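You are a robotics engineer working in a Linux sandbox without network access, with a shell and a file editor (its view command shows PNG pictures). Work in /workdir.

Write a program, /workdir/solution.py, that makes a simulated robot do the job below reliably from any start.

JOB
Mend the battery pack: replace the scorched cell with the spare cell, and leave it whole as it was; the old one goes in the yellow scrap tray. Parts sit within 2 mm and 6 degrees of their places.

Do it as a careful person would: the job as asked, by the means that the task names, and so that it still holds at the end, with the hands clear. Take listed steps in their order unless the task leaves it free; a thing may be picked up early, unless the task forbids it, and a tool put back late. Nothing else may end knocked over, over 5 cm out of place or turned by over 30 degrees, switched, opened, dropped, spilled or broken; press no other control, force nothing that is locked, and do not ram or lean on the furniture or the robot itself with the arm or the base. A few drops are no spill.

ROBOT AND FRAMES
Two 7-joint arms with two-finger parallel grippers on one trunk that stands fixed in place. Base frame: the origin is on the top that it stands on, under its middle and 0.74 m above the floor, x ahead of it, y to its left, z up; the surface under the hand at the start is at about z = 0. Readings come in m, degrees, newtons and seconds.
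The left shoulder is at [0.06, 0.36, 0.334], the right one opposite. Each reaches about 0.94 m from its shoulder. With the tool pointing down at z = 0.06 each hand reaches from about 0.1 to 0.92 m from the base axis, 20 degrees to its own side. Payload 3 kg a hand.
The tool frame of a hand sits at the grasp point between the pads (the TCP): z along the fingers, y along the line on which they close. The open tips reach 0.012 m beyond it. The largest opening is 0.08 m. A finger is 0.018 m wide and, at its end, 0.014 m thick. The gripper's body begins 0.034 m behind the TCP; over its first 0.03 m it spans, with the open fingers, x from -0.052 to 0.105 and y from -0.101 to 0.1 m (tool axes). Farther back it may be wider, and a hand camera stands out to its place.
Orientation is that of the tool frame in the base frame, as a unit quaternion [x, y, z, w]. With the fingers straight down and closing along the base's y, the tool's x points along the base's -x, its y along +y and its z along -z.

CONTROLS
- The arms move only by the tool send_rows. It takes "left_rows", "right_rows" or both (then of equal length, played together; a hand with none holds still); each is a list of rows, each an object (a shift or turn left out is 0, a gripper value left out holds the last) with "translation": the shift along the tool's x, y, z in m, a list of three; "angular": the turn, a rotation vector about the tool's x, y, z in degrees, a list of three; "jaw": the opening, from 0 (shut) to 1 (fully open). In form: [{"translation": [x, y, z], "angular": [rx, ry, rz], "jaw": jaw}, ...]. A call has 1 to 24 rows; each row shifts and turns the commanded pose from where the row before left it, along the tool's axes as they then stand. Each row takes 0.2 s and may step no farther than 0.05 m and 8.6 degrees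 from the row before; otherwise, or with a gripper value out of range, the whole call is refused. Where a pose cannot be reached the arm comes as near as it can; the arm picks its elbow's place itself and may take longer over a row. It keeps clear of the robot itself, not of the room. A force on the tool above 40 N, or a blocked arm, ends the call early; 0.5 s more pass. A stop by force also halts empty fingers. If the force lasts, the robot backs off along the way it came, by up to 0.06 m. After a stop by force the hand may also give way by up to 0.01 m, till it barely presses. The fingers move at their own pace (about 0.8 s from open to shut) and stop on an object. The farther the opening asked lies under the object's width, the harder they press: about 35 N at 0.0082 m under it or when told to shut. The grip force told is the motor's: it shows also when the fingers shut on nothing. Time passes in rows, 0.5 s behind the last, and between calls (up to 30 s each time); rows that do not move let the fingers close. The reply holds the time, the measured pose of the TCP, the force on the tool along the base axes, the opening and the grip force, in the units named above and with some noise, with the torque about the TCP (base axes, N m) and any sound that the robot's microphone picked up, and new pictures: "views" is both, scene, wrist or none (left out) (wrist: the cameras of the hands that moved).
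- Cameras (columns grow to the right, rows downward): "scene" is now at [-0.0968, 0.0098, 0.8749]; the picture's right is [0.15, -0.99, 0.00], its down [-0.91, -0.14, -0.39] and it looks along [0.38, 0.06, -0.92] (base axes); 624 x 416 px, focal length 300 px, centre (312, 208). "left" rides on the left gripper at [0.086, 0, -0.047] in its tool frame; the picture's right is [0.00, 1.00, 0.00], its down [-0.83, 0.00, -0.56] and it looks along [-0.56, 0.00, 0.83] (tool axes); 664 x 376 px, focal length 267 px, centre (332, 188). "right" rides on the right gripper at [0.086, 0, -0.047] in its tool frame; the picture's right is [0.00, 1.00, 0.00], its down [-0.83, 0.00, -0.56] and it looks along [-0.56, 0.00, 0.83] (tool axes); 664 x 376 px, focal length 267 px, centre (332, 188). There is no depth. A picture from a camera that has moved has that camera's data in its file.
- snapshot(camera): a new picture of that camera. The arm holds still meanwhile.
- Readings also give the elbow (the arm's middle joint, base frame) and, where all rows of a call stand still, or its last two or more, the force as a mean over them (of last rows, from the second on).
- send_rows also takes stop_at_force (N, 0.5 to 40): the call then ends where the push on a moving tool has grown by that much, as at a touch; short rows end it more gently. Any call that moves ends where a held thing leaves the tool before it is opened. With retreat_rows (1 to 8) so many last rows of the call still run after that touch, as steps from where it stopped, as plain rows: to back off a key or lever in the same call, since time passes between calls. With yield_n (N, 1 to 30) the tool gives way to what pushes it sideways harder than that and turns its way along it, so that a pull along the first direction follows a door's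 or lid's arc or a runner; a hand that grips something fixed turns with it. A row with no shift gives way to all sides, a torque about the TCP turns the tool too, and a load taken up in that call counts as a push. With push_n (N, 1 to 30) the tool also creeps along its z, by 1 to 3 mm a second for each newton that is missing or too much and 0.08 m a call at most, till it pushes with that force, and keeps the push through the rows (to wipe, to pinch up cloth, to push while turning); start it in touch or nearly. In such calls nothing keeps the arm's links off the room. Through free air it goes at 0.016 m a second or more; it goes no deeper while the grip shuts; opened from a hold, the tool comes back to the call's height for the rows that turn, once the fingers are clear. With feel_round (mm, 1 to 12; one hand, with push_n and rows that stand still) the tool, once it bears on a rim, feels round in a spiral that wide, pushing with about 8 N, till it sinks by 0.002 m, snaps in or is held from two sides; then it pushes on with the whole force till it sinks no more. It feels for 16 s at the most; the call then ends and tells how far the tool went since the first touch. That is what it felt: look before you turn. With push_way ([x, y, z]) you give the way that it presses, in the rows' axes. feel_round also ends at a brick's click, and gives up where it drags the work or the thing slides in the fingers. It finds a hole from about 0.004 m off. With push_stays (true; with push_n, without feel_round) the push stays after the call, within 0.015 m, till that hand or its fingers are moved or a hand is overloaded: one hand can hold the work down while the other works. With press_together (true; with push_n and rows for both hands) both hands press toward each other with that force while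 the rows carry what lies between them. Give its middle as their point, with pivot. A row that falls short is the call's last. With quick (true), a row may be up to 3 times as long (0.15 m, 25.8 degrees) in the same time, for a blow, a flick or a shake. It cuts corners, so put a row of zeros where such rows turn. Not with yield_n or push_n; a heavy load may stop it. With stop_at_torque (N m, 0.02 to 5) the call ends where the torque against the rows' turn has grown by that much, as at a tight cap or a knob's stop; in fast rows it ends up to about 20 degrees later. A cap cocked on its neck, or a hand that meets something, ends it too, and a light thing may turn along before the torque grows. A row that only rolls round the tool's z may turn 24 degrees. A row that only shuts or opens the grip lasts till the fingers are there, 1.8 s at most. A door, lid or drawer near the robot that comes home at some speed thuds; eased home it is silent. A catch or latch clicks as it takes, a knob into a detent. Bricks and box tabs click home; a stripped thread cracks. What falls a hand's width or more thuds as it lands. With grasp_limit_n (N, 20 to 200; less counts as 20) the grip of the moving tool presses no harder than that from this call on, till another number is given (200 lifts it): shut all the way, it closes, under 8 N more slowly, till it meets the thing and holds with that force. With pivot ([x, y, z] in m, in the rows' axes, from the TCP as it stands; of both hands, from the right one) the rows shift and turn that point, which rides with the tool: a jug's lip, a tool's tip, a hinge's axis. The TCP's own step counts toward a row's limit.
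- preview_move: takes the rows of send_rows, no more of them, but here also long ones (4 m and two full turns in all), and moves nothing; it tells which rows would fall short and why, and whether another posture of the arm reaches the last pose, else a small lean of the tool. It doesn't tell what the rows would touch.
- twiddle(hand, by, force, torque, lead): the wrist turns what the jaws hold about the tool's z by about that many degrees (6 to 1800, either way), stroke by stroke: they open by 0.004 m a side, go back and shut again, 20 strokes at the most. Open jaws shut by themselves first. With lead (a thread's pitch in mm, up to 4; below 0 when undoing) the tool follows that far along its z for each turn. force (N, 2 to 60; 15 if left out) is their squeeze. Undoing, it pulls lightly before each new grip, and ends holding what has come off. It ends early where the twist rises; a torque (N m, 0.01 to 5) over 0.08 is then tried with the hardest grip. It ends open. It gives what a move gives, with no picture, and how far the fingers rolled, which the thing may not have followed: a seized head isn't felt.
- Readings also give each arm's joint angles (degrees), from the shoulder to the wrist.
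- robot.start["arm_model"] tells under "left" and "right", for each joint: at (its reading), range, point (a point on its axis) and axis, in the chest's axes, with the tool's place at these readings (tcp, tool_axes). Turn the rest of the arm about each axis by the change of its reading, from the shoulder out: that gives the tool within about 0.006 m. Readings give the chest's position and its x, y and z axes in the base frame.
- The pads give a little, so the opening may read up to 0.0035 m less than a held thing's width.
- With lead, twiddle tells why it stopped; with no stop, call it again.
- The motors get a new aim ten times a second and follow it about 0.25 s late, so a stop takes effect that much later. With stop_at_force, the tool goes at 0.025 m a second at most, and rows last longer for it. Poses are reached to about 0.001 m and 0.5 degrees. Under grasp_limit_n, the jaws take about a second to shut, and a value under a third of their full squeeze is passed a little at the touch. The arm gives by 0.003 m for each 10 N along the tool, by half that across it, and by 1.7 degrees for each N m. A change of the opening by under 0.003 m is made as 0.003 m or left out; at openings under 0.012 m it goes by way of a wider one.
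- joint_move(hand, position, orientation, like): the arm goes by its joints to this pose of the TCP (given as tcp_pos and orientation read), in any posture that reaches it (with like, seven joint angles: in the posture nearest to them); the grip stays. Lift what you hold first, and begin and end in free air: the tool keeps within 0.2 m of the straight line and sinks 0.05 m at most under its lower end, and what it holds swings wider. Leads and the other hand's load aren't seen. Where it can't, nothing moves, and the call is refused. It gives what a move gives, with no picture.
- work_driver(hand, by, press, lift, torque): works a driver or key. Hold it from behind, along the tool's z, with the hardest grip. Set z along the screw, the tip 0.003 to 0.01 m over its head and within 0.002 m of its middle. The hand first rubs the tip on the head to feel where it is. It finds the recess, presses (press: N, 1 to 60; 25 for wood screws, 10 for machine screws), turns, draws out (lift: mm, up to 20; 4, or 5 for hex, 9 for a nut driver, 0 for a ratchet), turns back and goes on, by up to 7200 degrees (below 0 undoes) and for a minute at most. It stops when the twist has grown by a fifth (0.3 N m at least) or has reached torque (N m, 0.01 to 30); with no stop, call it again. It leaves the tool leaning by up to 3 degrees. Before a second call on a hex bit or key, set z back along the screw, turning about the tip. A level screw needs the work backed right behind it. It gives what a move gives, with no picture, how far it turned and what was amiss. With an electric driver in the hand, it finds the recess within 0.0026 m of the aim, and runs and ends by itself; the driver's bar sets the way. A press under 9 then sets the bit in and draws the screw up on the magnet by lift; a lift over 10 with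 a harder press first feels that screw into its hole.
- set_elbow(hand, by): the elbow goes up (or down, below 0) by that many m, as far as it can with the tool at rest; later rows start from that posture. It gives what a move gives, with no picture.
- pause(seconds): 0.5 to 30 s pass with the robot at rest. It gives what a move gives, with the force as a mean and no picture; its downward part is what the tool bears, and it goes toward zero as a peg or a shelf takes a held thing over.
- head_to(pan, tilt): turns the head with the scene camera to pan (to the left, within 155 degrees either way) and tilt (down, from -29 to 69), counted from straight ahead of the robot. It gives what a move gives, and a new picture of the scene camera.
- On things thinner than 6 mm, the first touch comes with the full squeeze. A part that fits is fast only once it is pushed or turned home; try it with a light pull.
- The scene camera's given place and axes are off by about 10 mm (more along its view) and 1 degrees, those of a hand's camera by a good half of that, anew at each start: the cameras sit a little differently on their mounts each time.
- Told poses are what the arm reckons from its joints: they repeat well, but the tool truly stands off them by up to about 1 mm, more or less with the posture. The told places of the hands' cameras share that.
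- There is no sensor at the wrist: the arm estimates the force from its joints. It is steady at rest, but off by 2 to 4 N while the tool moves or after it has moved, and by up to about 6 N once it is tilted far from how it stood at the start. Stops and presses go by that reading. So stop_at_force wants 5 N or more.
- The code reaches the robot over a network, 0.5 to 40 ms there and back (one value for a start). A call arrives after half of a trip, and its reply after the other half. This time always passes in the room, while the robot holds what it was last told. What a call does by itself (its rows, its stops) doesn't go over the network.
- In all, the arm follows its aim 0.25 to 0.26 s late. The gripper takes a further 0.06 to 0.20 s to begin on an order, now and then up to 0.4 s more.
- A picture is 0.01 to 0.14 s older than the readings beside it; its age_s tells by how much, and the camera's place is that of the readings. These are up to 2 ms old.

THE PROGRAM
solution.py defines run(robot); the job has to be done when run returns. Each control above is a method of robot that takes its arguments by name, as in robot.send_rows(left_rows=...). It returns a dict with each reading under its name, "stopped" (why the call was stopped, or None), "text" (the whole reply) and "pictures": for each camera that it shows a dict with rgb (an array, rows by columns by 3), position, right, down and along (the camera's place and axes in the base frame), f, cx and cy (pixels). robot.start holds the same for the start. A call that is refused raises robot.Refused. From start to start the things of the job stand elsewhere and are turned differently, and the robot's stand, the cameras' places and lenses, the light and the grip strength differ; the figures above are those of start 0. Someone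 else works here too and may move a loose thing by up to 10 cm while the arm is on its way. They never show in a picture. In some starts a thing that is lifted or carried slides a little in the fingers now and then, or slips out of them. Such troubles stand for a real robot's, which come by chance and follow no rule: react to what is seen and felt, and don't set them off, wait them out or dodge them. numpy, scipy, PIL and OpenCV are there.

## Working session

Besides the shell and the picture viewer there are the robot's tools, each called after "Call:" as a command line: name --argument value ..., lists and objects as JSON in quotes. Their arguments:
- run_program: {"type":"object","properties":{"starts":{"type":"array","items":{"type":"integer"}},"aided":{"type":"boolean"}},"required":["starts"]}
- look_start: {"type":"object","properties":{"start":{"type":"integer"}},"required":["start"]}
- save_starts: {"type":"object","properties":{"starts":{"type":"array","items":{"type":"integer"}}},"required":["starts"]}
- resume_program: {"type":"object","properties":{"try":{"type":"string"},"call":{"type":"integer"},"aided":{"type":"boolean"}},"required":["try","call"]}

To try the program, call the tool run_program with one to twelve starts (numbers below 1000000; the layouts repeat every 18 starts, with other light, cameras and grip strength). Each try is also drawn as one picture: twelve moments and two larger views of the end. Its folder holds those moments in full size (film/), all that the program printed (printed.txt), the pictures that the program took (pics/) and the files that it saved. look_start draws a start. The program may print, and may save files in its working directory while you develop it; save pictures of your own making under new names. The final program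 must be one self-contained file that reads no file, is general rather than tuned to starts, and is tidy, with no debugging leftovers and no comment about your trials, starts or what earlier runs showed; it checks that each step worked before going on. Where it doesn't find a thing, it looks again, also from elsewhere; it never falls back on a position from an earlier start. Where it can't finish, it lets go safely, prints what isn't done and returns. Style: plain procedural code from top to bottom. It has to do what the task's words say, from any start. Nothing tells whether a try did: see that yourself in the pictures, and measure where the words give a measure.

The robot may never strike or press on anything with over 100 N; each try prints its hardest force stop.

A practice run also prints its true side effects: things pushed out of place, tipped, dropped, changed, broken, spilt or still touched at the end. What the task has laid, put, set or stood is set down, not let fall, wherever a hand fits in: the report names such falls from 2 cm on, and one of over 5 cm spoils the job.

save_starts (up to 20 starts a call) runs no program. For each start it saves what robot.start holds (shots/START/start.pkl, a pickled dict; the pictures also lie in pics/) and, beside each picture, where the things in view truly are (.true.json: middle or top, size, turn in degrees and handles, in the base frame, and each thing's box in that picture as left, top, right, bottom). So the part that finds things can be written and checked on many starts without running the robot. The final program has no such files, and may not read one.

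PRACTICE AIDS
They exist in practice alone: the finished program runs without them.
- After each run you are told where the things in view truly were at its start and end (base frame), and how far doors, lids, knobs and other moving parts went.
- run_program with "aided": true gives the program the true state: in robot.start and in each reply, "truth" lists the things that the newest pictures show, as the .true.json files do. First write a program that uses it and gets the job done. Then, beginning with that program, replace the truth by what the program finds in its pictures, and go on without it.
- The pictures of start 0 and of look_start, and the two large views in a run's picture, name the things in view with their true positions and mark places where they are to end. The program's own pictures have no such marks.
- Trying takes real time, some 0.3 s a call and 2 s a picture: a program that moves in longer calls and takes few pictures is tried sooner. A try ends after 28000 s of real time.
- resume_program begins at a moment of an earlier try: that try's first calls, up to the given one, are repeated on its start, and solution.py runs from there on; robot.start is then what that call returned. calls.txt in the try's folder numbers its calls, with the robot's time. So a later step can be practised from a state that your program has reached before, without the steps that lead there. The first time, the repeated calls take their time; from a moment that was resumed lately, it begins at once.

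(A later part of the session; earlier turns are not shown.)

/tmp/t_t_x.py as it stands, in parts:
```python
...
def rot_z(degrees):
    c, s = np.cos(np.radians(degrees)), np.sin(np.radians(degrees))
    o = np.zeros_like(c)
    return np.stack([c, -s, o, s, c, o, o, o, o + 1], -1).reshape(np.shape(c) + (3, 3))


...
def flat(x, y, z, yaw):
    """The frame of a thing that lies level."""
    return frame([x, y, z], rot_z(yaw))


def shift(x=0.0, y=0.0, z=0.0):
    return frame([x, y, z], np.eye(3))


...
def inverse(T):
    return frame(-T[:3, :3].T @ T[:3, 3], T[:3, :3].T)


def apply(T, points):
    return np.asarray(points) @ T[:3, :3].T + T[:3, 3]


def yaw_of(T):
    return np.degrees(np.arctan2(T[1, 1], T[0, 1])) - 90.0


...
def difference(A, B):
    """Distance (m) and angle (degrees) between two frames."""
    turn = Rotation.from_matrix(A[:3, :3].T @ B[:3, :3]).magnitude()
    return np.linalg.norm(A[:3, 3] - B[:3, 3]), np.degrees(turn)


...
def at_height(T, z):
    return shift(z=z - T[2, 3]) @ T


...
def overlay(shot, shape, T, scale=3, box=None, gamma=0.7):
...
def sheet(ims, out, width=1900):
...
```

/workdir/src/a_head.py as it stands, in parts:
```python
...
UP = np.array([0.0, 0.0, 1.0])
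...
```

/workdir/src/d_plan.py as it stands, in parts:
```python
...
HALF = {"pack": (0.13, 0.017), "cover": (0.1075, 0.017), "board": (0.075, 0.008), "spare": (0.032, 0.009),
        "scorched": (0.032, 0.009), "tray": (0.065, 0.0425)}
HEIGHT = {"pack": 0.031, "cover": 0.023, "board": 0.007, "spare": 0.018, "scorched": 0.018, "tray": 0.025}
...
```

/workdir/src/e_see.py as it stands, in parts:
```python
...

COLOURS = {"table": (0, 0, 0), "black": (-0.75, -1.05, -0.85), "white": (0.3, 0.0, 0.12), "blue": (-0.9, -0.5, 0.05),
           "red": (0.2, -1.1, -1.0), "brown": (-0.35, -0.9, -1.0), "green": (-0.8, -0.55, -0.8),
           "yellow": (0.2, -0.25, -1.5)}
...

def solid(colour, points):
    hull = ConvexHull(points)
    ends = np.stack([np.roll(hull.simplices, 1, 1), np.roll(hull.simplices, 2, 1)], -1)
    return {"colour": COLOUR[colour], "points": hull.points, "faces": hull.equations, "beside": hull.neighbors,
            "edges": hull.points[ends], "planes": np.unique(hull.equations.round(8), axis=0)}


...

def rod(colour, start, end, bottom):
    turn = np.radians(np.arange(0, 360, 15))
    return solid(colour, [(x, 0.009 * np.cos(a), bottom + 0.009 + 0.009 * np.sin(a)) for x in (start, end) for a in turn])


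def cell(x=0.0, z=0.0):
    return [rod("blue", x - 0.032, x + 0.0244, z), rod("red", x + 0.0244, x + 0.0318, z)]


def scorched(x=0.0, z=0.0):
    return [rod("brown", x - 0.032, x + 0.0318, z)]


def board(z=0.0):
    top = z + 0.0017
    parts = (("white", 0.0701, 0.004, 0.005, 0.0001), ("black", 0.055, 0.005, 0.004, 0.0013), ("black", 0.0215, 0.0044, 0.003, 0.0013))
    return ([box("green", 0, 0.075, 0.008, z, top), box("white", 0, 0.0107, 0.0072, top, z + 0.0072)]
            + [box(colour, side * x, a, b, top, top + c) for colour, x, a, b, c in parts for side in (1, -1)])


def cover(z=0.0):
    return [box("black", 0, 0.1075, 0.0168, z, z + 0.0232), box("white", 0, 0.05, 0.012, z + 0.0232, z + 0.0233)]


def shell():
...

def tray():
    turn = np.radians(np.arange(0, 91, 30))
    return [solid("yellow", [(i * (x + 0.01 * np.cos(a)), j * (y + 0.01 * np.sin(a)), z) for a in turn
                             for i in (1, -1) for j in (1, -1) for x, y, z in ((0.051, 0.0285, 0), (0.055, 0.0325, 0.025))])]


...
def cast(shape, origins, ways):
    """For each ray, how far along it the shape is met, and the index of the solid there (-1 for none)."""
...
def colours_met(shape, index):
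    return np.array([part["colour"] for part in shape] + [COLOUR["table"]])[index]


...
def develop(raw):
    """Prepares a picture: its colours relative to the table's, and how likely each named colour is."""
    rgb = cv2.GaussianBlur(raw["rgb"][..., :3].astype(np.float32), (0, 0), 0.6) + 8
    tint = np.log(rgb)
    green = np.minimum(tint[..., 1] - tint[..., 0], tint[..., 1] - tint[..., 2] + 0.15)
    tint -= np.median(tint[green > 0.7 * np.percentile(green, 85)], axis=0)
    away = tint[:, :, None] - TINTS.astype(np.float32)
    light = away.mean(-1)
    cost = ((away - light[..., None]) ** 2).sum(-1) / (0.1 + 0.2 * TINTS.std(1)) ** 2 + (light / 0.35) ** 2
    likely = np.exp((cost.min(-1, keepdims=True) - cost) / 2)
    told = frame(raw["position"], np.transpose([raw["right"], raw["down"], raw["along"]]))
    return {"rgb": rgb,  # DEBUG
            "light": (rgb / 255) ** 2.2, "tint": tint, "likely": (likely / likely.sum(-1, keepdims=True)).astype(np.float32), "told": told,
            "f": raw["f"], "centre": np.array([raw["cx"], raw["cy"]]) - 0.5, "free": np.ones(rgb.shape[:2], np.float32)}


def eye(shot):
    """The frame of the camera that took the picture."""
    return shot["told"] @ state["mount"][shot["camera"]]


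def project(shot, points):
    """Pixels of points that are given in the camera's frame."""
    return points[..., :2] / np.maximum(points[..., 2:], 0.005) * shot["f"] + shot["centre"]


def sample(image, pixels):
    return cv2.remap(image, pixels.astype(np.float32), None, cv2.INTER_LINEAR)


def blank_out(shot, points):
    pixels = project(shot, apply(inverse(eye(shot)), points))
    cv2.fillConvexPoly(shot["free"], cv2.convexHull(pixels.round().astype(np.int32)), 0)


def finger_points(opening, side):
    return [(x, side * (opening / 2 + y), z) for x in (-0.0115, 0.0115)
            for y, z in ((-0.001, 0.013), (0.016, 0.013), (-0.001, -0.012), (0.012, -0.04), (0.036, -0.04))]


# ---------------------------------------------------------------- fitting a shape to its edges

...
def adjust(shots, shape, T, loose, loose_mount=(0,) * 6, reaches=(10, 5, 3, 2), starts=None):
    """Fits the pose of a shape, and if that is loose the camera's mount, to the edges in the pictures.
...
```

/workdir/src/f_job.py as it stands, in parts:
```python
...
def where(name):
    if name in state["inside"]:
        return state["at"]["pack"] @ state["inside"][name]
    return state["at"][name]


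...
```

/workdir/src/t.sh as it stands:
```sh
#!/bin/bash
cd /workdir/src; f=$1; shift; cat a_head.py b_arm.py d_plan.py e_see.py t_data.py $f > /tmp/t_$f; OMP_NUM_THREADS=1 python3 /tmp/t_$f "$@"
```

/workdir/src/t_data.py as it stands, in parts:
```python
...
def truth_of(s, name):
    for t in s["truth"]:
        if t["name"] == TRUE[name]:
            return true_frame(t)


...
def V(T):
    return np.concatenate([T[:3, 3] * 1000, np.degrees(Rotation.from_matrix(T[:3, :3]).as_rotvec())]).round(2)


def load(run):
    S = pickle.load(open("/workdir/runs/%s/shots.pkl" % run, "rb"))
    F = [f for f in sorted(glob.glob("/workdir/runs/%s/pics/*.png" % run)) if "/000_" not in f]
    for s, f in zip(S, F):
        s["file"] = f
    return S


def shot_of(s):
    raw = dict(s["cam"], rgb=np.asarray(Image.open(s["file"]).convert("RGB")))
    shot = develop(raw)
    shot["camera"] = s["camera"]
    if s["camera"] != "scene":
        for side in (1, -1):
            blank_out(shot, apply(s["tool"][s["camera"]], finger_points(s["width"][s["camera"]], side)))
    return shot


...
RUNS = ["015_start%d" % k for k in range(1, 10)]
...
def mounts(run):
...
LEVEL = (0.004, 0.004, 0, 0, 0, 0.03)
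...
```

```bash
cd /workdir/src; python3 - <<'E'
s=open('e_see.py').read()
a=s.index("COLOURS = {"); b=s.index("def solid(")
s=s[:a]+'''COLOURS = {"table": (0, 0, 0), "black": (-0.85, -1.13, -0.99), "white": (0.33, 0.05, 0.14), "blue": (-0.84, -0.48, 0.13),
           "red": (0.18, -1.12, -1.06), "brown": (-0.63, -1.1, -1.16), "green": (-0.78, -0.57, -0.76),
           "yellow": (-0.05, -0.55, -1.4)}
COLOUR = {name: index for index, name in enumerate(COLOURS)}
TINTS = np.array(list(COLOURS.values()))
HUE_SPREAD = 0.06 + 0.35 * TINTS.std(1)
LIGHT_SPREAD = np.where(TINTS.any(1), 0.4, 0.55)


'''+s[b:]
s=s.replace('''def rod(colour, start, end, bottom):
    turn = np.radians(np.arange(0, 360, 15))
    return solid(colour, [(x, 0.009 * np.cos(a), bottom + 0.009 + 0.009 * np.sin(a)) for x in (start, end) for a in turn])
''','''def rod(colour, start, end, radius, z):
    turn = np.radians(np.arange(0, 360, 15))
    return solid(colour, [(x, radius * np.cos(a), z + radius * np.sin(a)) for x in (start, end) for a in turn])
''')
a=s.index("def cell("); b=s.index("def board(")
s=s[:a]+'''def cell(x=0.0, z=0.0):
    """A cell. Its bare end mirrors the table, and so do its flanks, which makes a loose one look thinner."""
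    flank = 0.009 if z else 0.0086
    return [rod("table", x - 0.0324, x - 0.0323, 0.0067, z + 0.009), rod("blue", x - 0.0323, x - 0.032, 0.009, z + 0.009),
            rod("blue", x - 0.032, x + 0.0244, flank, z + 0.009), rod("red", x + 0.0244, x + 0.0318, flank, z + 0.009)]


def scorched(x=0.0, z=0.0):
    return [rod("brown", x - 0.032, x + 0.032, 0.009, z + 0.009)]


'''+s[b:]
s=s.replace("(x + 0.01 * np.cos(a)), j * (y + 0.01 * np.sin(a))","(x + 0.009 * np.cos(a)), j * (y + 0.009 * np.sin(a))").replace("((0.051, 0.0285, 0), (0.055, 0.0325, 0.025))","((0.053, 0.03, 0), (0.0565, 0.0333, 0.0236))")
s=s.replace('''def tray():''','''def dividers():
    return [solid("white", [(side * 0.036 + x, j * y, z) for x in (-0.002, 0.002) for j in (1, -1)
                            for y, z in ((0.0103, 0.003), (0.0103, 0.015), (0.007, 0.0212))]) for side in (1, -1)]


def tray():''')
s=s.replace("/ (0.1 + 0.2 * TINTS.std(1)) ** 2 + (light / 0.35) ** 2","/ HUE_SPREAD ** 2 + (light / LIGHT_SPREAD) ** 2")
a=s.index("def finger_points"); b=s.index("# ---------------------------------------------------------------- fitting")
s=s[:a]+'''def blank_fingers(shot, T, opening):
    tip = ((-0.001, 0.013), (0.0145, 0.013), (-0.001, -0.006), (0.016, -0.006))
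    shank = ((0.007, -0.003), (0.018, -0.002), (0.015, -0.04), (0.038, -0.04))
    for side in (1, -1):
        for part in (tip, shank):
            blank_out(shot, apply(T, [(x, side * (opening / 2 + y), z) for x in (-0.0115, 0.0115) for y, z in part]))


'''+s[b:]
s+='''def template(shape):
    """Points on the upper side of a shape and round it, each with its colour."""
    corners = np.vstack([part["points"] for part in shape])
    (x0, y0, _), (x1, y1, _) = corners.min(0) - 0.006, corners.max(0) + 0.006
    grid = np.stack(np.meshgrid(np.arange(x0, x1, 0.001), np.arange(y0, y1, 0.001), [1.0]), -1)[:, :, 0]
    starts = grid.reshape(-1, 3)
    depth, index = cast(shape, starts, np.tile(-UP, (len(starts), 1)))
    colours = colours_met(shape, index)
    starts[:, 2] = np.where(index < 0, corners[:, 2].max(), 1 - depth)
    chosen = []
    for colour in np.unique(colours):
        inside = ndimage.distance_transform_edt(colours.reshape(grid.shape[:2]) == colour).ravel()
        band = starts[np.ceil(inside) == min(np.ceil(inside.max()), 3 if colour else 5)]
        apart = np.linalg.norm(band - band.mean(0), axis=1) + 1
        for _ in range(30):
            if apart.max() > 0.008:
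                chosen.append((band[apart.argmax()], colour))
                apart = np.minimum(apart, np.linalg.norm(band - chosen[-1][0], axis=1))
    return chosen


def search(shot, shape, near, distance, turn):
    """The level pose, within a distance and a turn of near, in which the picture looks most like the shape."""
    step, points = 0.0025, template(shape)
    radius = max(np.hypot(*point[:2]) for point, _ in points)
    rim, reach = int(radius / step) + 2, (np.ones(2) * distance / step).astype(int)
    x, y = np.meshgrid(*(near[i, 3] + step * np.arange(-reach[i] - rim, reach[i] + rim + 1) for i in (0, 1)), indexing="ij")
    layers = {}

    def layer(colour, z):
        if (colour, z) not in layers:
            pixels = project(shot, apply(inverse(eye(shot)), np.dstack([x, y, np.full(x.shape, z)])))
            layers[colour, z] = sample((shot["likely"][..., colour] - 0.4) * shot["free"], pixels) / 0.6
            if colour == COLOUR["table"] and z:
                layers[colour, z] = np.maximum(layers[colour, z], layer(colour, 0.0))
        return layers[colour, z]

    maps = [layer(colour, round((near[2, 3] + point[2]) / 0.003) * 0.003) for point, colour in points]
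    best, pose = -np.inf, near
    for yaw in yaw_of(near) + np.linspace(-turn, turn, int(np.radians(turn) * radius / 0.0015) | 1):
        total = np.zeros(2 * reach + 1, np.float32)
        corners = (np.array([point for point, _ in points]) @ rot_z(yaw).T / step).round().astype(int) + rim
        for values, (i, j, _) in zip(maps, corners):
            total += values[i:i + total.shape[0], j:j + total.shape[1]]
        total = cv2.blur(total, (3, 3)) + total
        i, j = np.unravel_index(total.argmax(), total.shape)
        if total[i, j] > best:
            best, pose = total[i, j], flat(x[rim + i, 0], y[0, rim + j], near[2, 3], yaw)
    return pose, best / len(points) / 2
'''
open('e_see.py','w').write(s)
s=open('t_data.py').read()
s=s.replace('''        for side in (1, -1):
            blank_out(shot, apply(s["tool"][s["camera"]], finger_points(s["width"][s["camera"]], side)))
''','''        blank_fingers(shot, s["tool"][s["camera"]], s["width"][s["camera"]])
''')
s+='''

def shape_of(name, s):
    if name != "pack":
        return {"board": board, "spare": cell, "cover": cover, "tray": tray, "scorched": scorched}[name]()
    if "cover" in s["inside"] or s["tag"] == "check cover":
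        return shell() + cover(0.008)
    out = shell() + dividers() + cell(-0.072, 0.003) + cell(0.072, 0.003)
    if "spare" in s["inside"] or s["tag"] == "check spare":
        out += cell(0, 0.003)
    elif s["tag"] in ("above board", "above pack", "bays", "above scorched", "carry cover", "carry board"):
        out += scorched(0, 0.003)
    if "board" in s["inside"] or s["tag"] == "check board":
        out += board(0.021)
    return out


def blank_thing(sh, n, T, m=0.003):
    blank_out(sh, apply(T, [(x * (HALF[n][0] + m), y * (HALF[n][1] + m), zz) for x in (1, -1) for y in (1, -1) for zz in (-m, HEIGHT[n] + m)]))
'''
open('t_data.py','w').write(s)
E
cat > t_x.py <<'E'
rng = np.random.default_rng(0)
res = {}
ims = []
for r in RUNS[int(sys.argv[1])::2]:
    mounts(r)
    prev = None
    for s in load(r):
        names = []
        w = s["tag"].split()
        if s["tag"] == "survey":
            names = [n for n in ("pack", "tray", "spare", "cover", "board") if n not in s["inside"]]
        elif w[0] == "above":
            names = ["pack" if w[1] in s["inside"] else w[1]]
        elif w[0] == "check" or s["tag"] == "pull":
            names = ["pack"]
        elif s["tag"] == "carry scorched":
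            names = ["tray"]
        elif w[0] == "carry" and truth_of(s, "pack") is not None and w[1] != "pack" and 0.06 < abs(apply(inverse(truth_of(s, "pack")), s["tool"][s["camera"]][:3, 3])[1]) < 0.07:
            names = ["pack"]
        if names:
            sh = shot_of(s)
            for h, n in s["held"].items():
                if truth_of(s, n) is not None:
                    blank_thing(sh, n, truth_of(s, n))
        for name in names:
            T = truth_of(s, name)
            if T is None:
                continue
            T = at_height(T, 0)
            shape = shape_of(name, s)
            near = shift(*rng.uniform(-0.07, 0.07, 2)) @ T @ flat(0, 0, 0, rng.uniform(-40, 40))
            t0 = time.time()
            C, score = search(sh, shape, near, 0.12, 180 if name == "spare" or (name == "pack" and len(shape) > 12) else 90)
            t1 = time.time()
            F, q = adjust([sh], shape, C, LEVEL if s["camera"] != "scene" else (0.004, 0.004, 0.01, 0, 0, 0.03), reaches=(8, 4, 2, 2) if s["camera"] != "scene" else (2, 2))
            e0, e1 = V(inverse(T) @ C)[[0, 1, 5]], V(inverse(T) @ F)[[0, 1, 5]]
            res.setdefault((s["tag"], name), []).append([score, q, *e0, *e1, t1 - t0, time.time() - t1])
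            if (abs(e1).max() > 1.8 and s["camera"] != "scene") or abs(e1).max() > 45 or abs(e1[2]) > 6:
                print(s["file"][14:], s["tag"], name, "%.2f %.2f" % (score, q), e0, e1)
for k, v in res.items():
    v = np.array(v)
    print(k, len(v), "score %.2f-%.2f q %.2f-%.2f" % (v[:, 0].min(), v[:, 0].max(), v[:, 1].min(), v[:, 1].max()), "coarse", abs(v[:, 2:5]).max(0).round(1), "fine", np.sqrt((v[:, 5:8] ** 2).mean(0)).round(1), v[:, 8:].mean(0).round(2))
E
rm /tmp/mounts.pkl; echo 'for r in RUNS: mounts(r)' > t_m.py; ./t.sh t_m.py; (./t.sh t_x.py 1 > /tmp/o1 2>&1 &) ; sleep 1; ./t.sh t_x.py 0; sleep 3;  cat /tmp/o1
```

```text
015_start1/pics/042_left.png above pack pack 0.39 0.63 [-17.31   1.42   0.92] [-21.97   0.63  -0.33]
015_start3/pics/057_left.png pull pack 0.30 0.37 [-9.06  6.69 -0.01] [-10.48   6.8    0.27]
015_start5/pics/087_right.png above board pack 0.32 0.66 [   0.69   -1.44 -179.17] [   0.87   -1.19 -179.96]
015_start7/pics/047_left.png pull pack 0.40 0.74 [ 6.19 -0.55  0.4 ] [ 2.44 -0.47  0.76]
015_start7/pics/107_right.png carry scorched tray 0.44 0.45 [ 0.88 -1.48 -0.96] [-0.03 -2.33 -0.41]
015_start7/pics/170_right.png carry cover pack 0.10 0.08 [-10.86  43.5   27.64] [-11.1   43.51  27.15]
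015_start9/pics/064_left.png pull pack 0.39 0.60 [27.98  1.46 -0.36] [27.17  1.45  0.47]
015_start9/pics/119_right.png carry scorched tray 0.47 0.59 [-1.78  1.76 -1.16] [-2.21  0.88 -0.44]
015_start9/pics/121_right.png carry scorched tray 0.46 0.59 [-0.27  1.68 -0.13] [-2.32  0.71 -0.36]
015_start9/pics/145_left.png above spare spare 0.55 0.78 [-1.96 -2.94  1.62] [ 0.46 -1.84  0.46]
015_start9/pics/253_scene.png survey pack 0.19 0.18 [25.43 65.8  -2.24] [29.41 68.01 -1.23]
('survey', 'pack') 14 score 0.19-0.59 q 0.18-1.00 coarse [25.4 65.8  2.2] fine [11.  22.4  0.7] [0.12 0.03]
('survey', 'spare') 11 score 0.65-0.77 q 0.87-0.99 coarse [26.  24.6  4.7] fine [13.  11.2  1.4] [0.02 0.01]
('above pack', 'pack') 13 score 0.39-0.60 q 0.57-0.95 coarse [17.3  1.6  0.9] fine [6.2 0.6 0.3] [0.12 0.05]
('pull', 'pack') 5 score 0.30-0.42 q 0.37-0.83 coarse [28.   6.7  0.4] fine [13.1  3.2  0.4] [0.08 0.03]
('above board', 'pack') 5 score 0.23-0.35 q 0.66-0.80 coarse [  1.1   1.9 179.2] fine [ 0.5  0.8 80.5] [0.24 0.13]
('carry board', 'pack') 4 score 0.24-0.32 q 0.46-0.64 coarse [2.3 2.5 0.8] fine [0.8 0.7 0. ] [0.2  0.08]
('above scorched', 'pack') 4 score 0.44-0.49 q 0.60-0.65 coarse [3.  1.7 1.2] fine [0.7 0.7 0.2] [0.2  0.09]
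('carry scorched', 'tray') 8 score 0.44-0.50 q 0.33-0.64 coarse [1.8 2.  1.6] fine [1.3 1.4 0.6] [0.03 0.01]
('above spare', 'spare') 5 score 0.55-0.66 q 0.64-0.84 coarse [2.  2.9 1.6] fine [0.6 0.9 0.4] [0.02 0.02]
('carry spare', 'pack') 3 score 0.25-0.31 q 0.39-0.52 coarse [1.  1.8 2.4] fine [0.8 0.9 0.3] [0.18 0.06]
('check spare', 'pack') 3 score 0.45-0.56 q 0.65-0.73 coarse [1.  1.5 0.3] fine [0.5 0.6 0.3] [0.2  0.11]
('above board', 'board') 3 score 0.34-0.59 q 0.78-0.85 coarse [0.7 0.6 2.4] fine [0.8 0.5 0.2] [0.04 0.02]
('check board', 'pack') 3 score 0.38-0.44 q 0.69-0.81 coarse [2.8 0.4 0.7] fine [0.6 0.8 0.2] [0.23 0.17]
('above cover', 'cover') 3 score 0.47-0.54 q 0.73-0.90 coarse [2.1 1.1 1.1] fine [0.9 0.7 0.1] [0.06 0.01]
('carry cover', 'pack') 5 score 0.10-0.31 q 0.08-0.66 coarse [10.9 43.5 27.6] fine [ 5.  19.5 12.1] [0.22 0.09]
('check cover', 'pack') 3 score 0.45-0.49 q 0.68-0.90 coarse [2.9 0.6 0.4] fine [0.8 0.7 0.1] [0.08 0.03]
('survey', 'cover') 6 score 0.50-0.56 q 0.93-1.00 coarse [ 8.1 23.8  1.2] fine [ 5.6 14.   0.6] [0.06 0.01]
('survey', 'board') 6 score 0.27-0.59 q 0.69-0.77 coarse [14.9 17.8  2.5] fine [ 6.1 15.   0.6] [0.04 0.01]
015_start2/pics/107_right.png carry scorched tray 0.17 0.07 [56.73 21.06 42.51] [55.94 21.46 42.57]
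015_start4/pics/127_left.png carry spare pack 0.27 0.18 [ 1.18  1.79 -1.28] [-0.31  0.25 -2.81]
015_start6/pics/182_left.png check cover pack 0.46 0.74 [ 4.18  2.28 -0.39] [2.48 1.   0.04]
015_start8/pics/046_right.png pull pack 0.43 0.75 [-1.69 -0.8  -0.95] [-0.23 -1.97 -0.25]
015_start8/pics/070_right.png above board pack 0.28 0.72 [   1.36   -1.72 -179.33] [   1.3    -1.02 -179.88]
015_start8/pics/098_right.png carry scorched tray 0.49 0.66 [ 2.25 -1.28  0.52] [ 4.14 -1.01  0.23]
015_start8/pics/139_right.png carry board pack 0.27 0.16 [3.01 3.54 1.25] [1.7  3.35 2.07]
015_start8/pics/156_right.png carry cover pack 0.17 0.44 [ 2.75 -0.73 -0.73] [ 1.92 -0.68  0.47]
015_start8/pics/177_right.png check cover pack 0.35 0.18 [ 87.62 169.61   0.87] [ 87.43 166.67   0.53]
('survey', 'pack') 8 score 0.41-0.60 q 0.68-1.00 coarse [ 9.6 17.   1.6] fine [8.  8.8 0.7] [0.1  0.02]
('survey', 'spare') 5 score 0.64-0.76 q 0.92-0.99 coarse [16.3 15.6  3.9] fine [12.3  6.3  1.5] [0.02 0.01]
('above pack', 'pack') 8 score 0.42-0.64 q 0.57-0.97 coarse [4.5 1.7 0.9] fine [1.  0.9 0.3] [0.15 0.06]
('pull', 'pack') 4 score 0.37-0.43 q 0.75-0.78 coarse [3.6 1.8 1.4] fine [0.4 1.2 0.2] [0.09 0.03]
('above board', 'pack') 4 score 0.26-0.40 q 0.72-0.79 coarse [  2.2   2.2 179.3] fine [ 0.9  0.8 89.9] [0.24 0.13]
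('above scorched', 'pack') 4 score 0.44-0.58 q 0.56-0.72 coarse [3.  1.8 1. ] fine [0.9 1.  0.2] [0.21 0.09]
('carry scorched', 'tray') 7 score 0.17-0.49 q 0.07-0.67 coarse [56.7 21.1 42.5] fine [21.2  8.2 16.1] [0.03 0.01]
('survey', 'cover') 1 score 0.49-0.49 q 0.99-0.99 coarse [15.1  4.3  0.3] fine [11.6  7.9  0.1] [0.06 0.01]
('survey', 'board') 1 score 0.27-0.27 q 0.64-0.64 coarse [8.9 2.5 0.2] fine [10.   2.1  0.1] [0.04 0.01]
('above scorched', 'scorched') 1 score 0.33-0.33 q 0.57-0.57 coarse [0.3 0.6 1.6] fine [0.9 1.6 0.1] [0.01 0.01]
('carry board', 'pack') 6 score 0.21-0.36 q 0.16-0.63 coarse [4.4 4.7 2.4] fine [1.2 1.6 0.9] [0.2  0.08]
('above spare', 'spare') 3 score 0.55-0.73 q 0.75-0.99 coarse [0.8 0.6 2.8] fine [1.1 0.5 0.3] [0.02 0.02]
('carry spare', 'pack') 3 score 0.27-0.34 q 0.18-0.57 coarse [2.2 2.6 1.6] fine [1.  0.6 1.6] [0.19 0.06]
('check spare', 'pack') 3 score 0.44-0.53 q 0.58-0.68 coarse [0.7 0.6 0.4] fine [0.7 0.7 0.1] [0.19 0.1 ]
('above board', 'board') 3 score 0.45-0.63 q 0.90-0.96 coarse [3.4 1.2 0.9] fine [1.  1.  0.1] [0.04 0.02]
('check board', 'pack') 3 score 0.41-0.53 q 0.74-0.76 coarse [2.5 0.9 0.9] fine [0.6 0.7 0.2] [0.22 0.15]
('above cover', 'cover') 4 score 0.41-0.52 q 0.82-0.93 coarse [1.8 0.5 1.6] fine [0.7 0.7 0.2] [0.06 0.01]
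('carry cover', 'pack') 3 score 0.10-0.18 q 0.44-0.62 coarse [2.8 0.7 1.7] fine [1.3 0.4 0.4] [0.22 0.1 ]
('check cover', 'pack') 3 score 0.35-0.46 q 0.18-0.77 coarse [ 87.6 169.6   0.9] fine [50.5 96.2  0.3] [0.08 0.03]
```

```bash
cd /workdir/src; cat > t_y.py <<'E'
ims = []
for key in sys.argv[1:]:
    r, num, name = key.split("/")
    r = "015_start" + r if "_" not in r else r
    mounts(r)
    s = next(s for s in load(r) if "/%s_" % num in s["file"])
    sh = shot_of(s)
    for h, n in s["held"].items():
        if truth_of(s, n) is not None:
            blank_thing(sh, n, truth_of(s, n))
    shape = shape_of(name, s)
    T = at_height(truth_of(s, name), 0)
    try:
        F, q = adjust([sh], shape, T, LEVEL, reaches=(4, 2, 2))
        print(key, V(inverse(T) @ F), q)
        ims.append(overlay(sh, shape, F, 2, (0, 0, 664, 376)).resize((930, 526)))
    except Exception as e:
        print(key, e)
sheet(ims, "/workdir/v/a1.png")
E
./t.sh t_y.py 7/170/pack 4/127/pack 8/139/pack 8/156/pack 8/177/pack 2/107/tray
```

```text
7/170/pack [ 0.84 -1.39  0.    0.    0.   -0.38] 0.5227272727272727
4/127/pack [-0.21  0.16  0.    0.    0.    0.17] 0.484375
8/139/pack [ 1.85 -1.5   0.    0.    0.   -0.09] 0.4084158415841584
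8/156/pack [ 1.9  -0.67  0.    0.    0.    0.48] 0.4485294117647059
8/177/pack [ 0.82 -1.48  0.    0.    0.    0.04] 0.9146757679180887
2/107/tray [0.13 0.38 0.   0.   0.   0.29] 0.34782608695652173
```

View /workdir/v/a1.png

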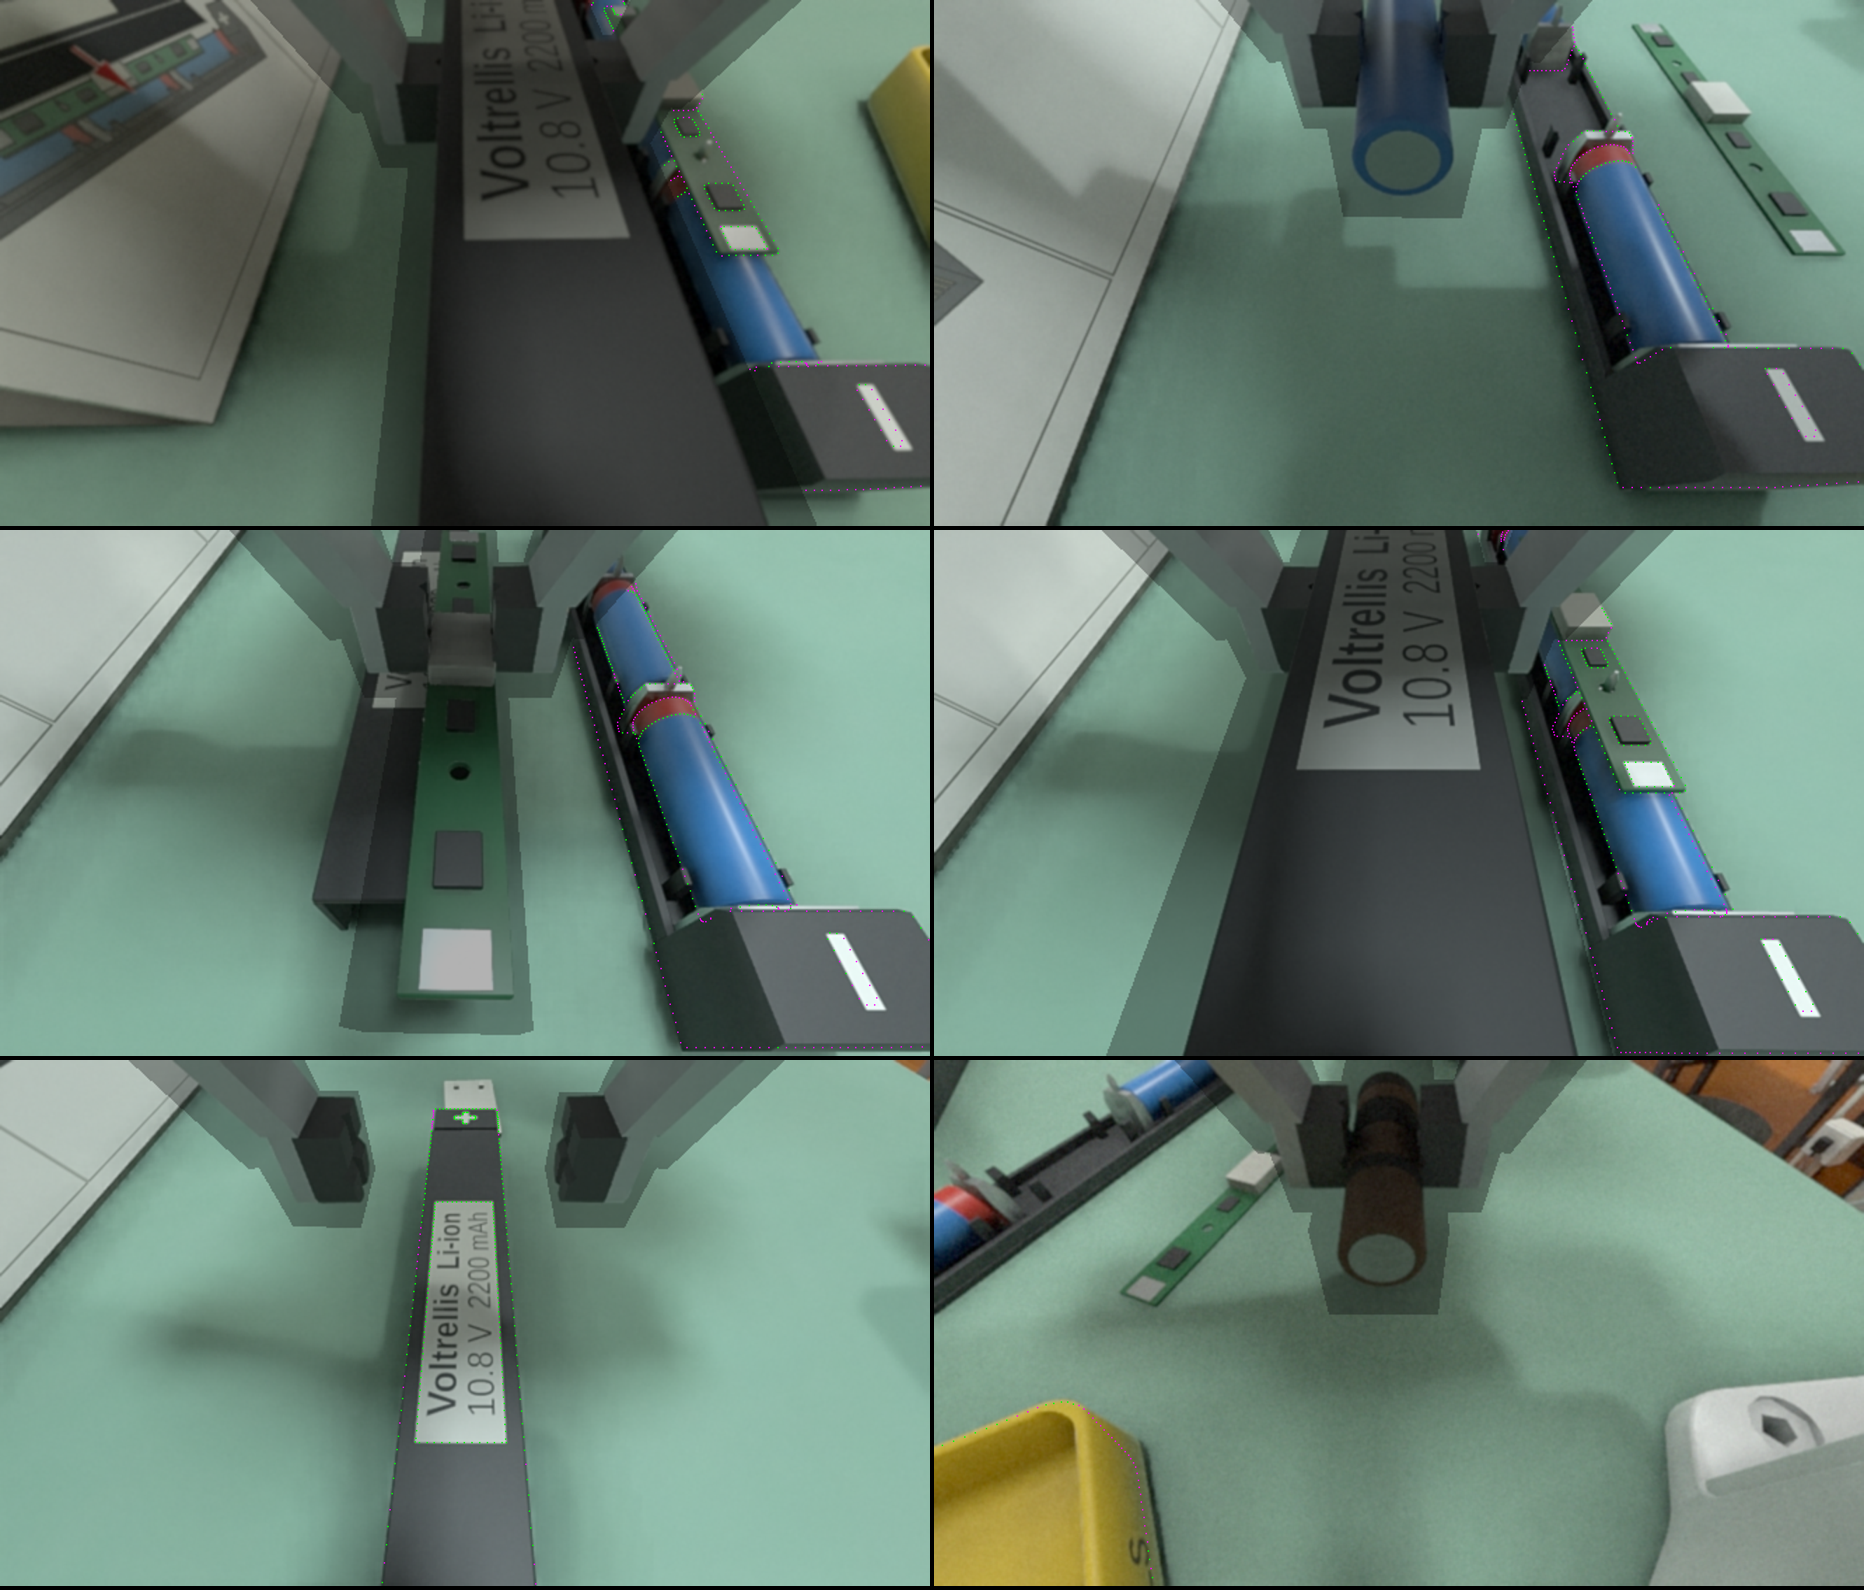

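```bash
cd /workdir/src; cat > t_x.py <<'E'
out = {}
for r in RUNS:
    mounts(r)
    S = load(r)
    for i, s in enumerate(S):
        w = s["tag"].split()
        if w[0] == "carry" and truth_of(s, "pack") is not None and w[1] != "pack" and 0.06 < abs(apply(inverse(truth_of(s, "pack")), s["tool"][s["camera"]][:3, 3])[1]) < 0.07:
            c = S[i + 2]
            if not c["tag"].startswith("check"):
                continue
            sh = shot_of(s)
            for h, n in s["held"].items():
                if truth_of(s, n) is not None:
                    blank_thing(sh, n, truth_of(s, n))
            T, Tc = at_height(truth_of(s, "pack"), 0), at_height(truth_of(c, "pack"), 0)
            line = "%s %s %s same %d" % (r[-1], w[1], s["camera"], difference(T, Tc)[0] < 1e-5)
            for key, loose in (("level", LEVEL), ("z", (0.004, 0.004, 0.001, 0, 0, 0.03)), ("all", (0.004, 0.004, 0.001, 0.003, 0.003, 0.03))):
                R, qc = adjust([shot_of(c)], shape_of("pack", c), Tc, LEVEL, reaches=(4, 2, 2))
                F, q = adjust([sh], shape_of("pack", s), T, loose, reaches=(6, 3, 2, 2))
                e = V(inverse(R) @ F)
                line += " | %s %.2f" % (e[[0, 1, 2, 5]], q)
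                if difference(T, Tc)[0] < 1e-5:
                    out.setdefault(key, []).append(e)
            print(line)
for k, v in out.items():
    print(k, np.mean(v, 0).round(2), np.sqrt(np.mean(np.square(v), 0)).round(2))
E
./t.sh t_x.py
```

```text
1 spare left same 1 | [ 0.33 -0.07  0.    0.13] 0.52 | [ 0.49 -0.16 -0.21  0.16] 0.53 | [ 0.27 -0.11 -0.12  0.12] 0.55
1 board left same 1 | [ 0.28 -0.44  0.    0.11] 0.51 | [ 0.07 -0.33  0.21  0.09] 0.52 | [ 0.02 -0.34  0.16  0.04] 0.53
1 cover right same 1 | [0.36 0.47 0.   0.19] 0.66 | [0.09 0.28 0.27 0.17] 0.69 | [0.11 0.28 0.28 0.17] 0.69
4 spare left same 1 | [ 0.29 -0.26  0.   -0.02] 0.49 | [-0.16 -0.06  0.3  -0.03] 0.51 | [-0.14 -0.18  0.11 -0.16] 0.54
4 board right same 1 | [-0.44 -0.68  0.    0.2 ] 0.61 | [-0.57 -0.44  0.34  0.22] 0.64 | [-0.61 -0.43  0.34  0.19] 0.65
4 cover left same 0 | [ 0.75 -0.17  0.    0.34] 0.60 | [0.   0.62 0.91 0.3 ] 0.59 | [-0.01  0.41  0.66  0.14] 0.62
6 spare left same 1 | [ 1.07 -0.2   0.    0.2 ] 0.58 | [0.24 0.1  0.61 0.07] 0.59 | [0.23 0.09 0.57 0.03] 0.60
6 board left same 1 | [ 1.06 -0.21  0.    0.11] 0.60 | [0.4  0.1  0.54 0.06] 0.60 | [0.41 0.11 0.54 0.05] 0.61
6 cover left same 1 | [ 0.41 -0.85  0.    0.19] 0.62 | [-0.12 -0.53  0.48  0.12] 0.62 | [-0.12 -0.58  0.4   0.07] 0.61
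7 spare right same 1 | [ 0.86 -0.25  0.    0.47] 0.41 | [0.68 0.18 0.65 0.43] 0.42 | [ 0.51 -0.29  0.15  0.26] 0.40
7 board right same 1 | [0.97 0.24 0.   0.28] 0.47 | [0.75 0.63 0.71 0.3 ] 0.48 | [ 0.19  0.03 -0.36  0.24] 0.49
7 cover right same 1 | [-0.04 -1.02  0.   -0.41] 0.53 | [ 0.39 -1.44 -0.51 -0.33] 0.58 | [-0.38 -0.92  0.09 -0.53] 0.56
8 spare right same 1 | [1.17 0.05 0.   0.26] 0.47 | [0.09 0.58 0.79 0.16] 0.52 | [0.4  0.58 0.76 0.12] 0.49
8 board right same 1 | [ 1.09 -0.94  0.    0.2 ] 0.41 | [-0.7   0.12  1.49  0.13] 0.60 | [ 0.18 -0.4   0.78  0.  ] 0.58
8 cover right same 0 | [ 1.15 -0.19  0.    0.43] 0.44 | [ 1.62 -0.61 -0.5   0.43] 0.45 | [ 1.59 -0.77 -0.62  0.33] 0.47
9 spare left same 1 | [-0.7   0.47  0.    0.08] 0.56 | [1.33 0.44 0.03 0.08] 0.52 | [1.31 0.4  0.09 0.1 ] 0.52
9 board right same 1 | [ 0.23 -0.15  0.    0.04] 0.50 | [ 0.18 -0.19  0.08  0.04] 0.49 | [ 0.38 -0.07 -0.15  0.13] 0.47
9 cover right same 1 | [0.51 0.57 0.   0.05] 0.63 | [ 1.2   1.26 -0.73  0.03] 0.68 | [ 1.29  1.26 -0.73 -0.05] 0.68
level [ 0.47 -0.2   0.    0.    0.    0.13] [0.71 0.52 0.   0.   0.   0.22]
z [0.27 0.03 0.32 0.   0.   0.11] [0.6  0.58 0.6  0.   0.   0.19]
all [ 0.25 -0.04  0.18  0.04  0.08  0.05] [0.55 0.5  0.43 0.07 0.1  0.19]
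```

```bash
cd /workdir/src; cat > t_z.py <<'E'
ims = []
pal = np.array([(0, 120, 0), (0, 0, 0), (255, 255, 255), (0, 80, 255), (255, 0, 0), (140, 70, 20), (0, 255, 120), (255, 255, 0)], float)
for key in sys.argv[1:]:
    r, num = key.split("/")
    r = "015_start" + r if "_" not in r else r
    s = next(s for s in load(r) if "/%s_" % num in s["file"])
    sh = shot_of(s)
    im = Image.fromarray((sh["likely"] @ pal).clip(0, 255).astype(np.uint8))
    ims.append(im if s["camera"] == "scene" else im.rotate(180))
sheet(ims, "/workdir/v/a1.png", 2020)
E
./t.sh t_z.py 8/177 7/170 8/139 1/143 1/094 1/042 9/253 2/006 1/113; ls ../runs/015_start2/pics/*scene.png
```

```text
../runs/015_start2/pics/000_scene.png
../runs/015_start2/pics/005_scene.png
../runs/015_start2/pics/114_scene.pngTraceback (most recent call last):
  File "/tmp/t_t_z.py", line 876, in <module>
    s = next(s for s in load(r) if "/%s_" % num in s["file"])
StopIteration
```

View /workdir/v/a1.png

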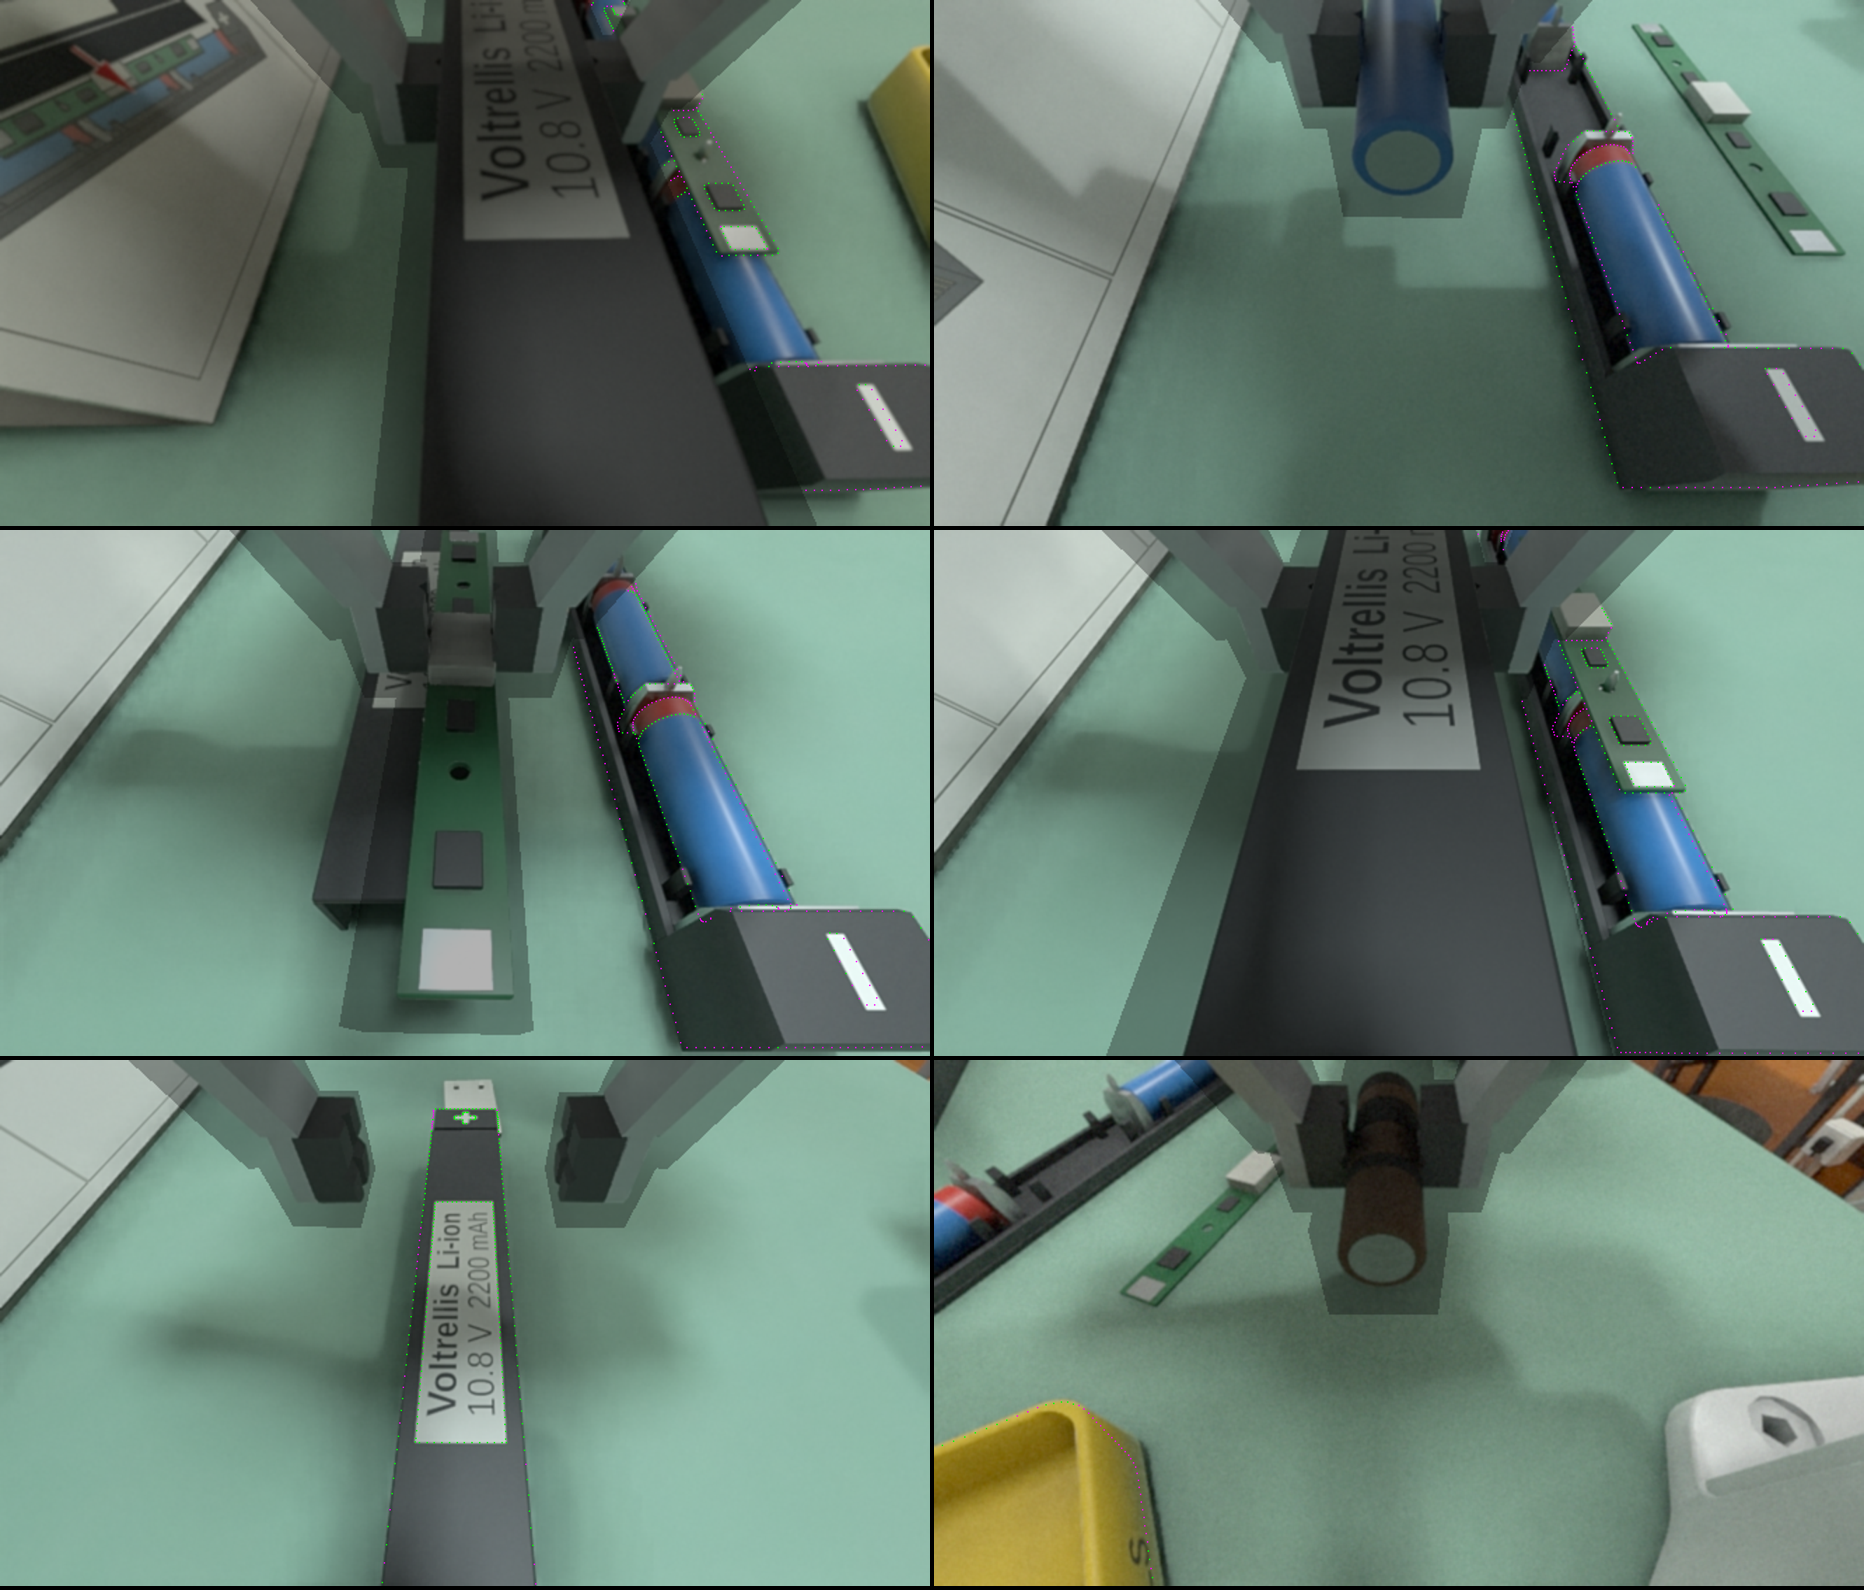

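```bash
cd /workdir/src; ./t.sh t_z.py 8/177 7/170 8/139 1/143 1/094 1/042 9/253 2/005 1/113 && python3 -c "
from PIL import Image
i=Image.open('/workdir/v/a1.png'); i.resize((i.width*3//4,i.height*3//4)).save('/workdir/v/a1.png')"
```

```text
(no output)
```

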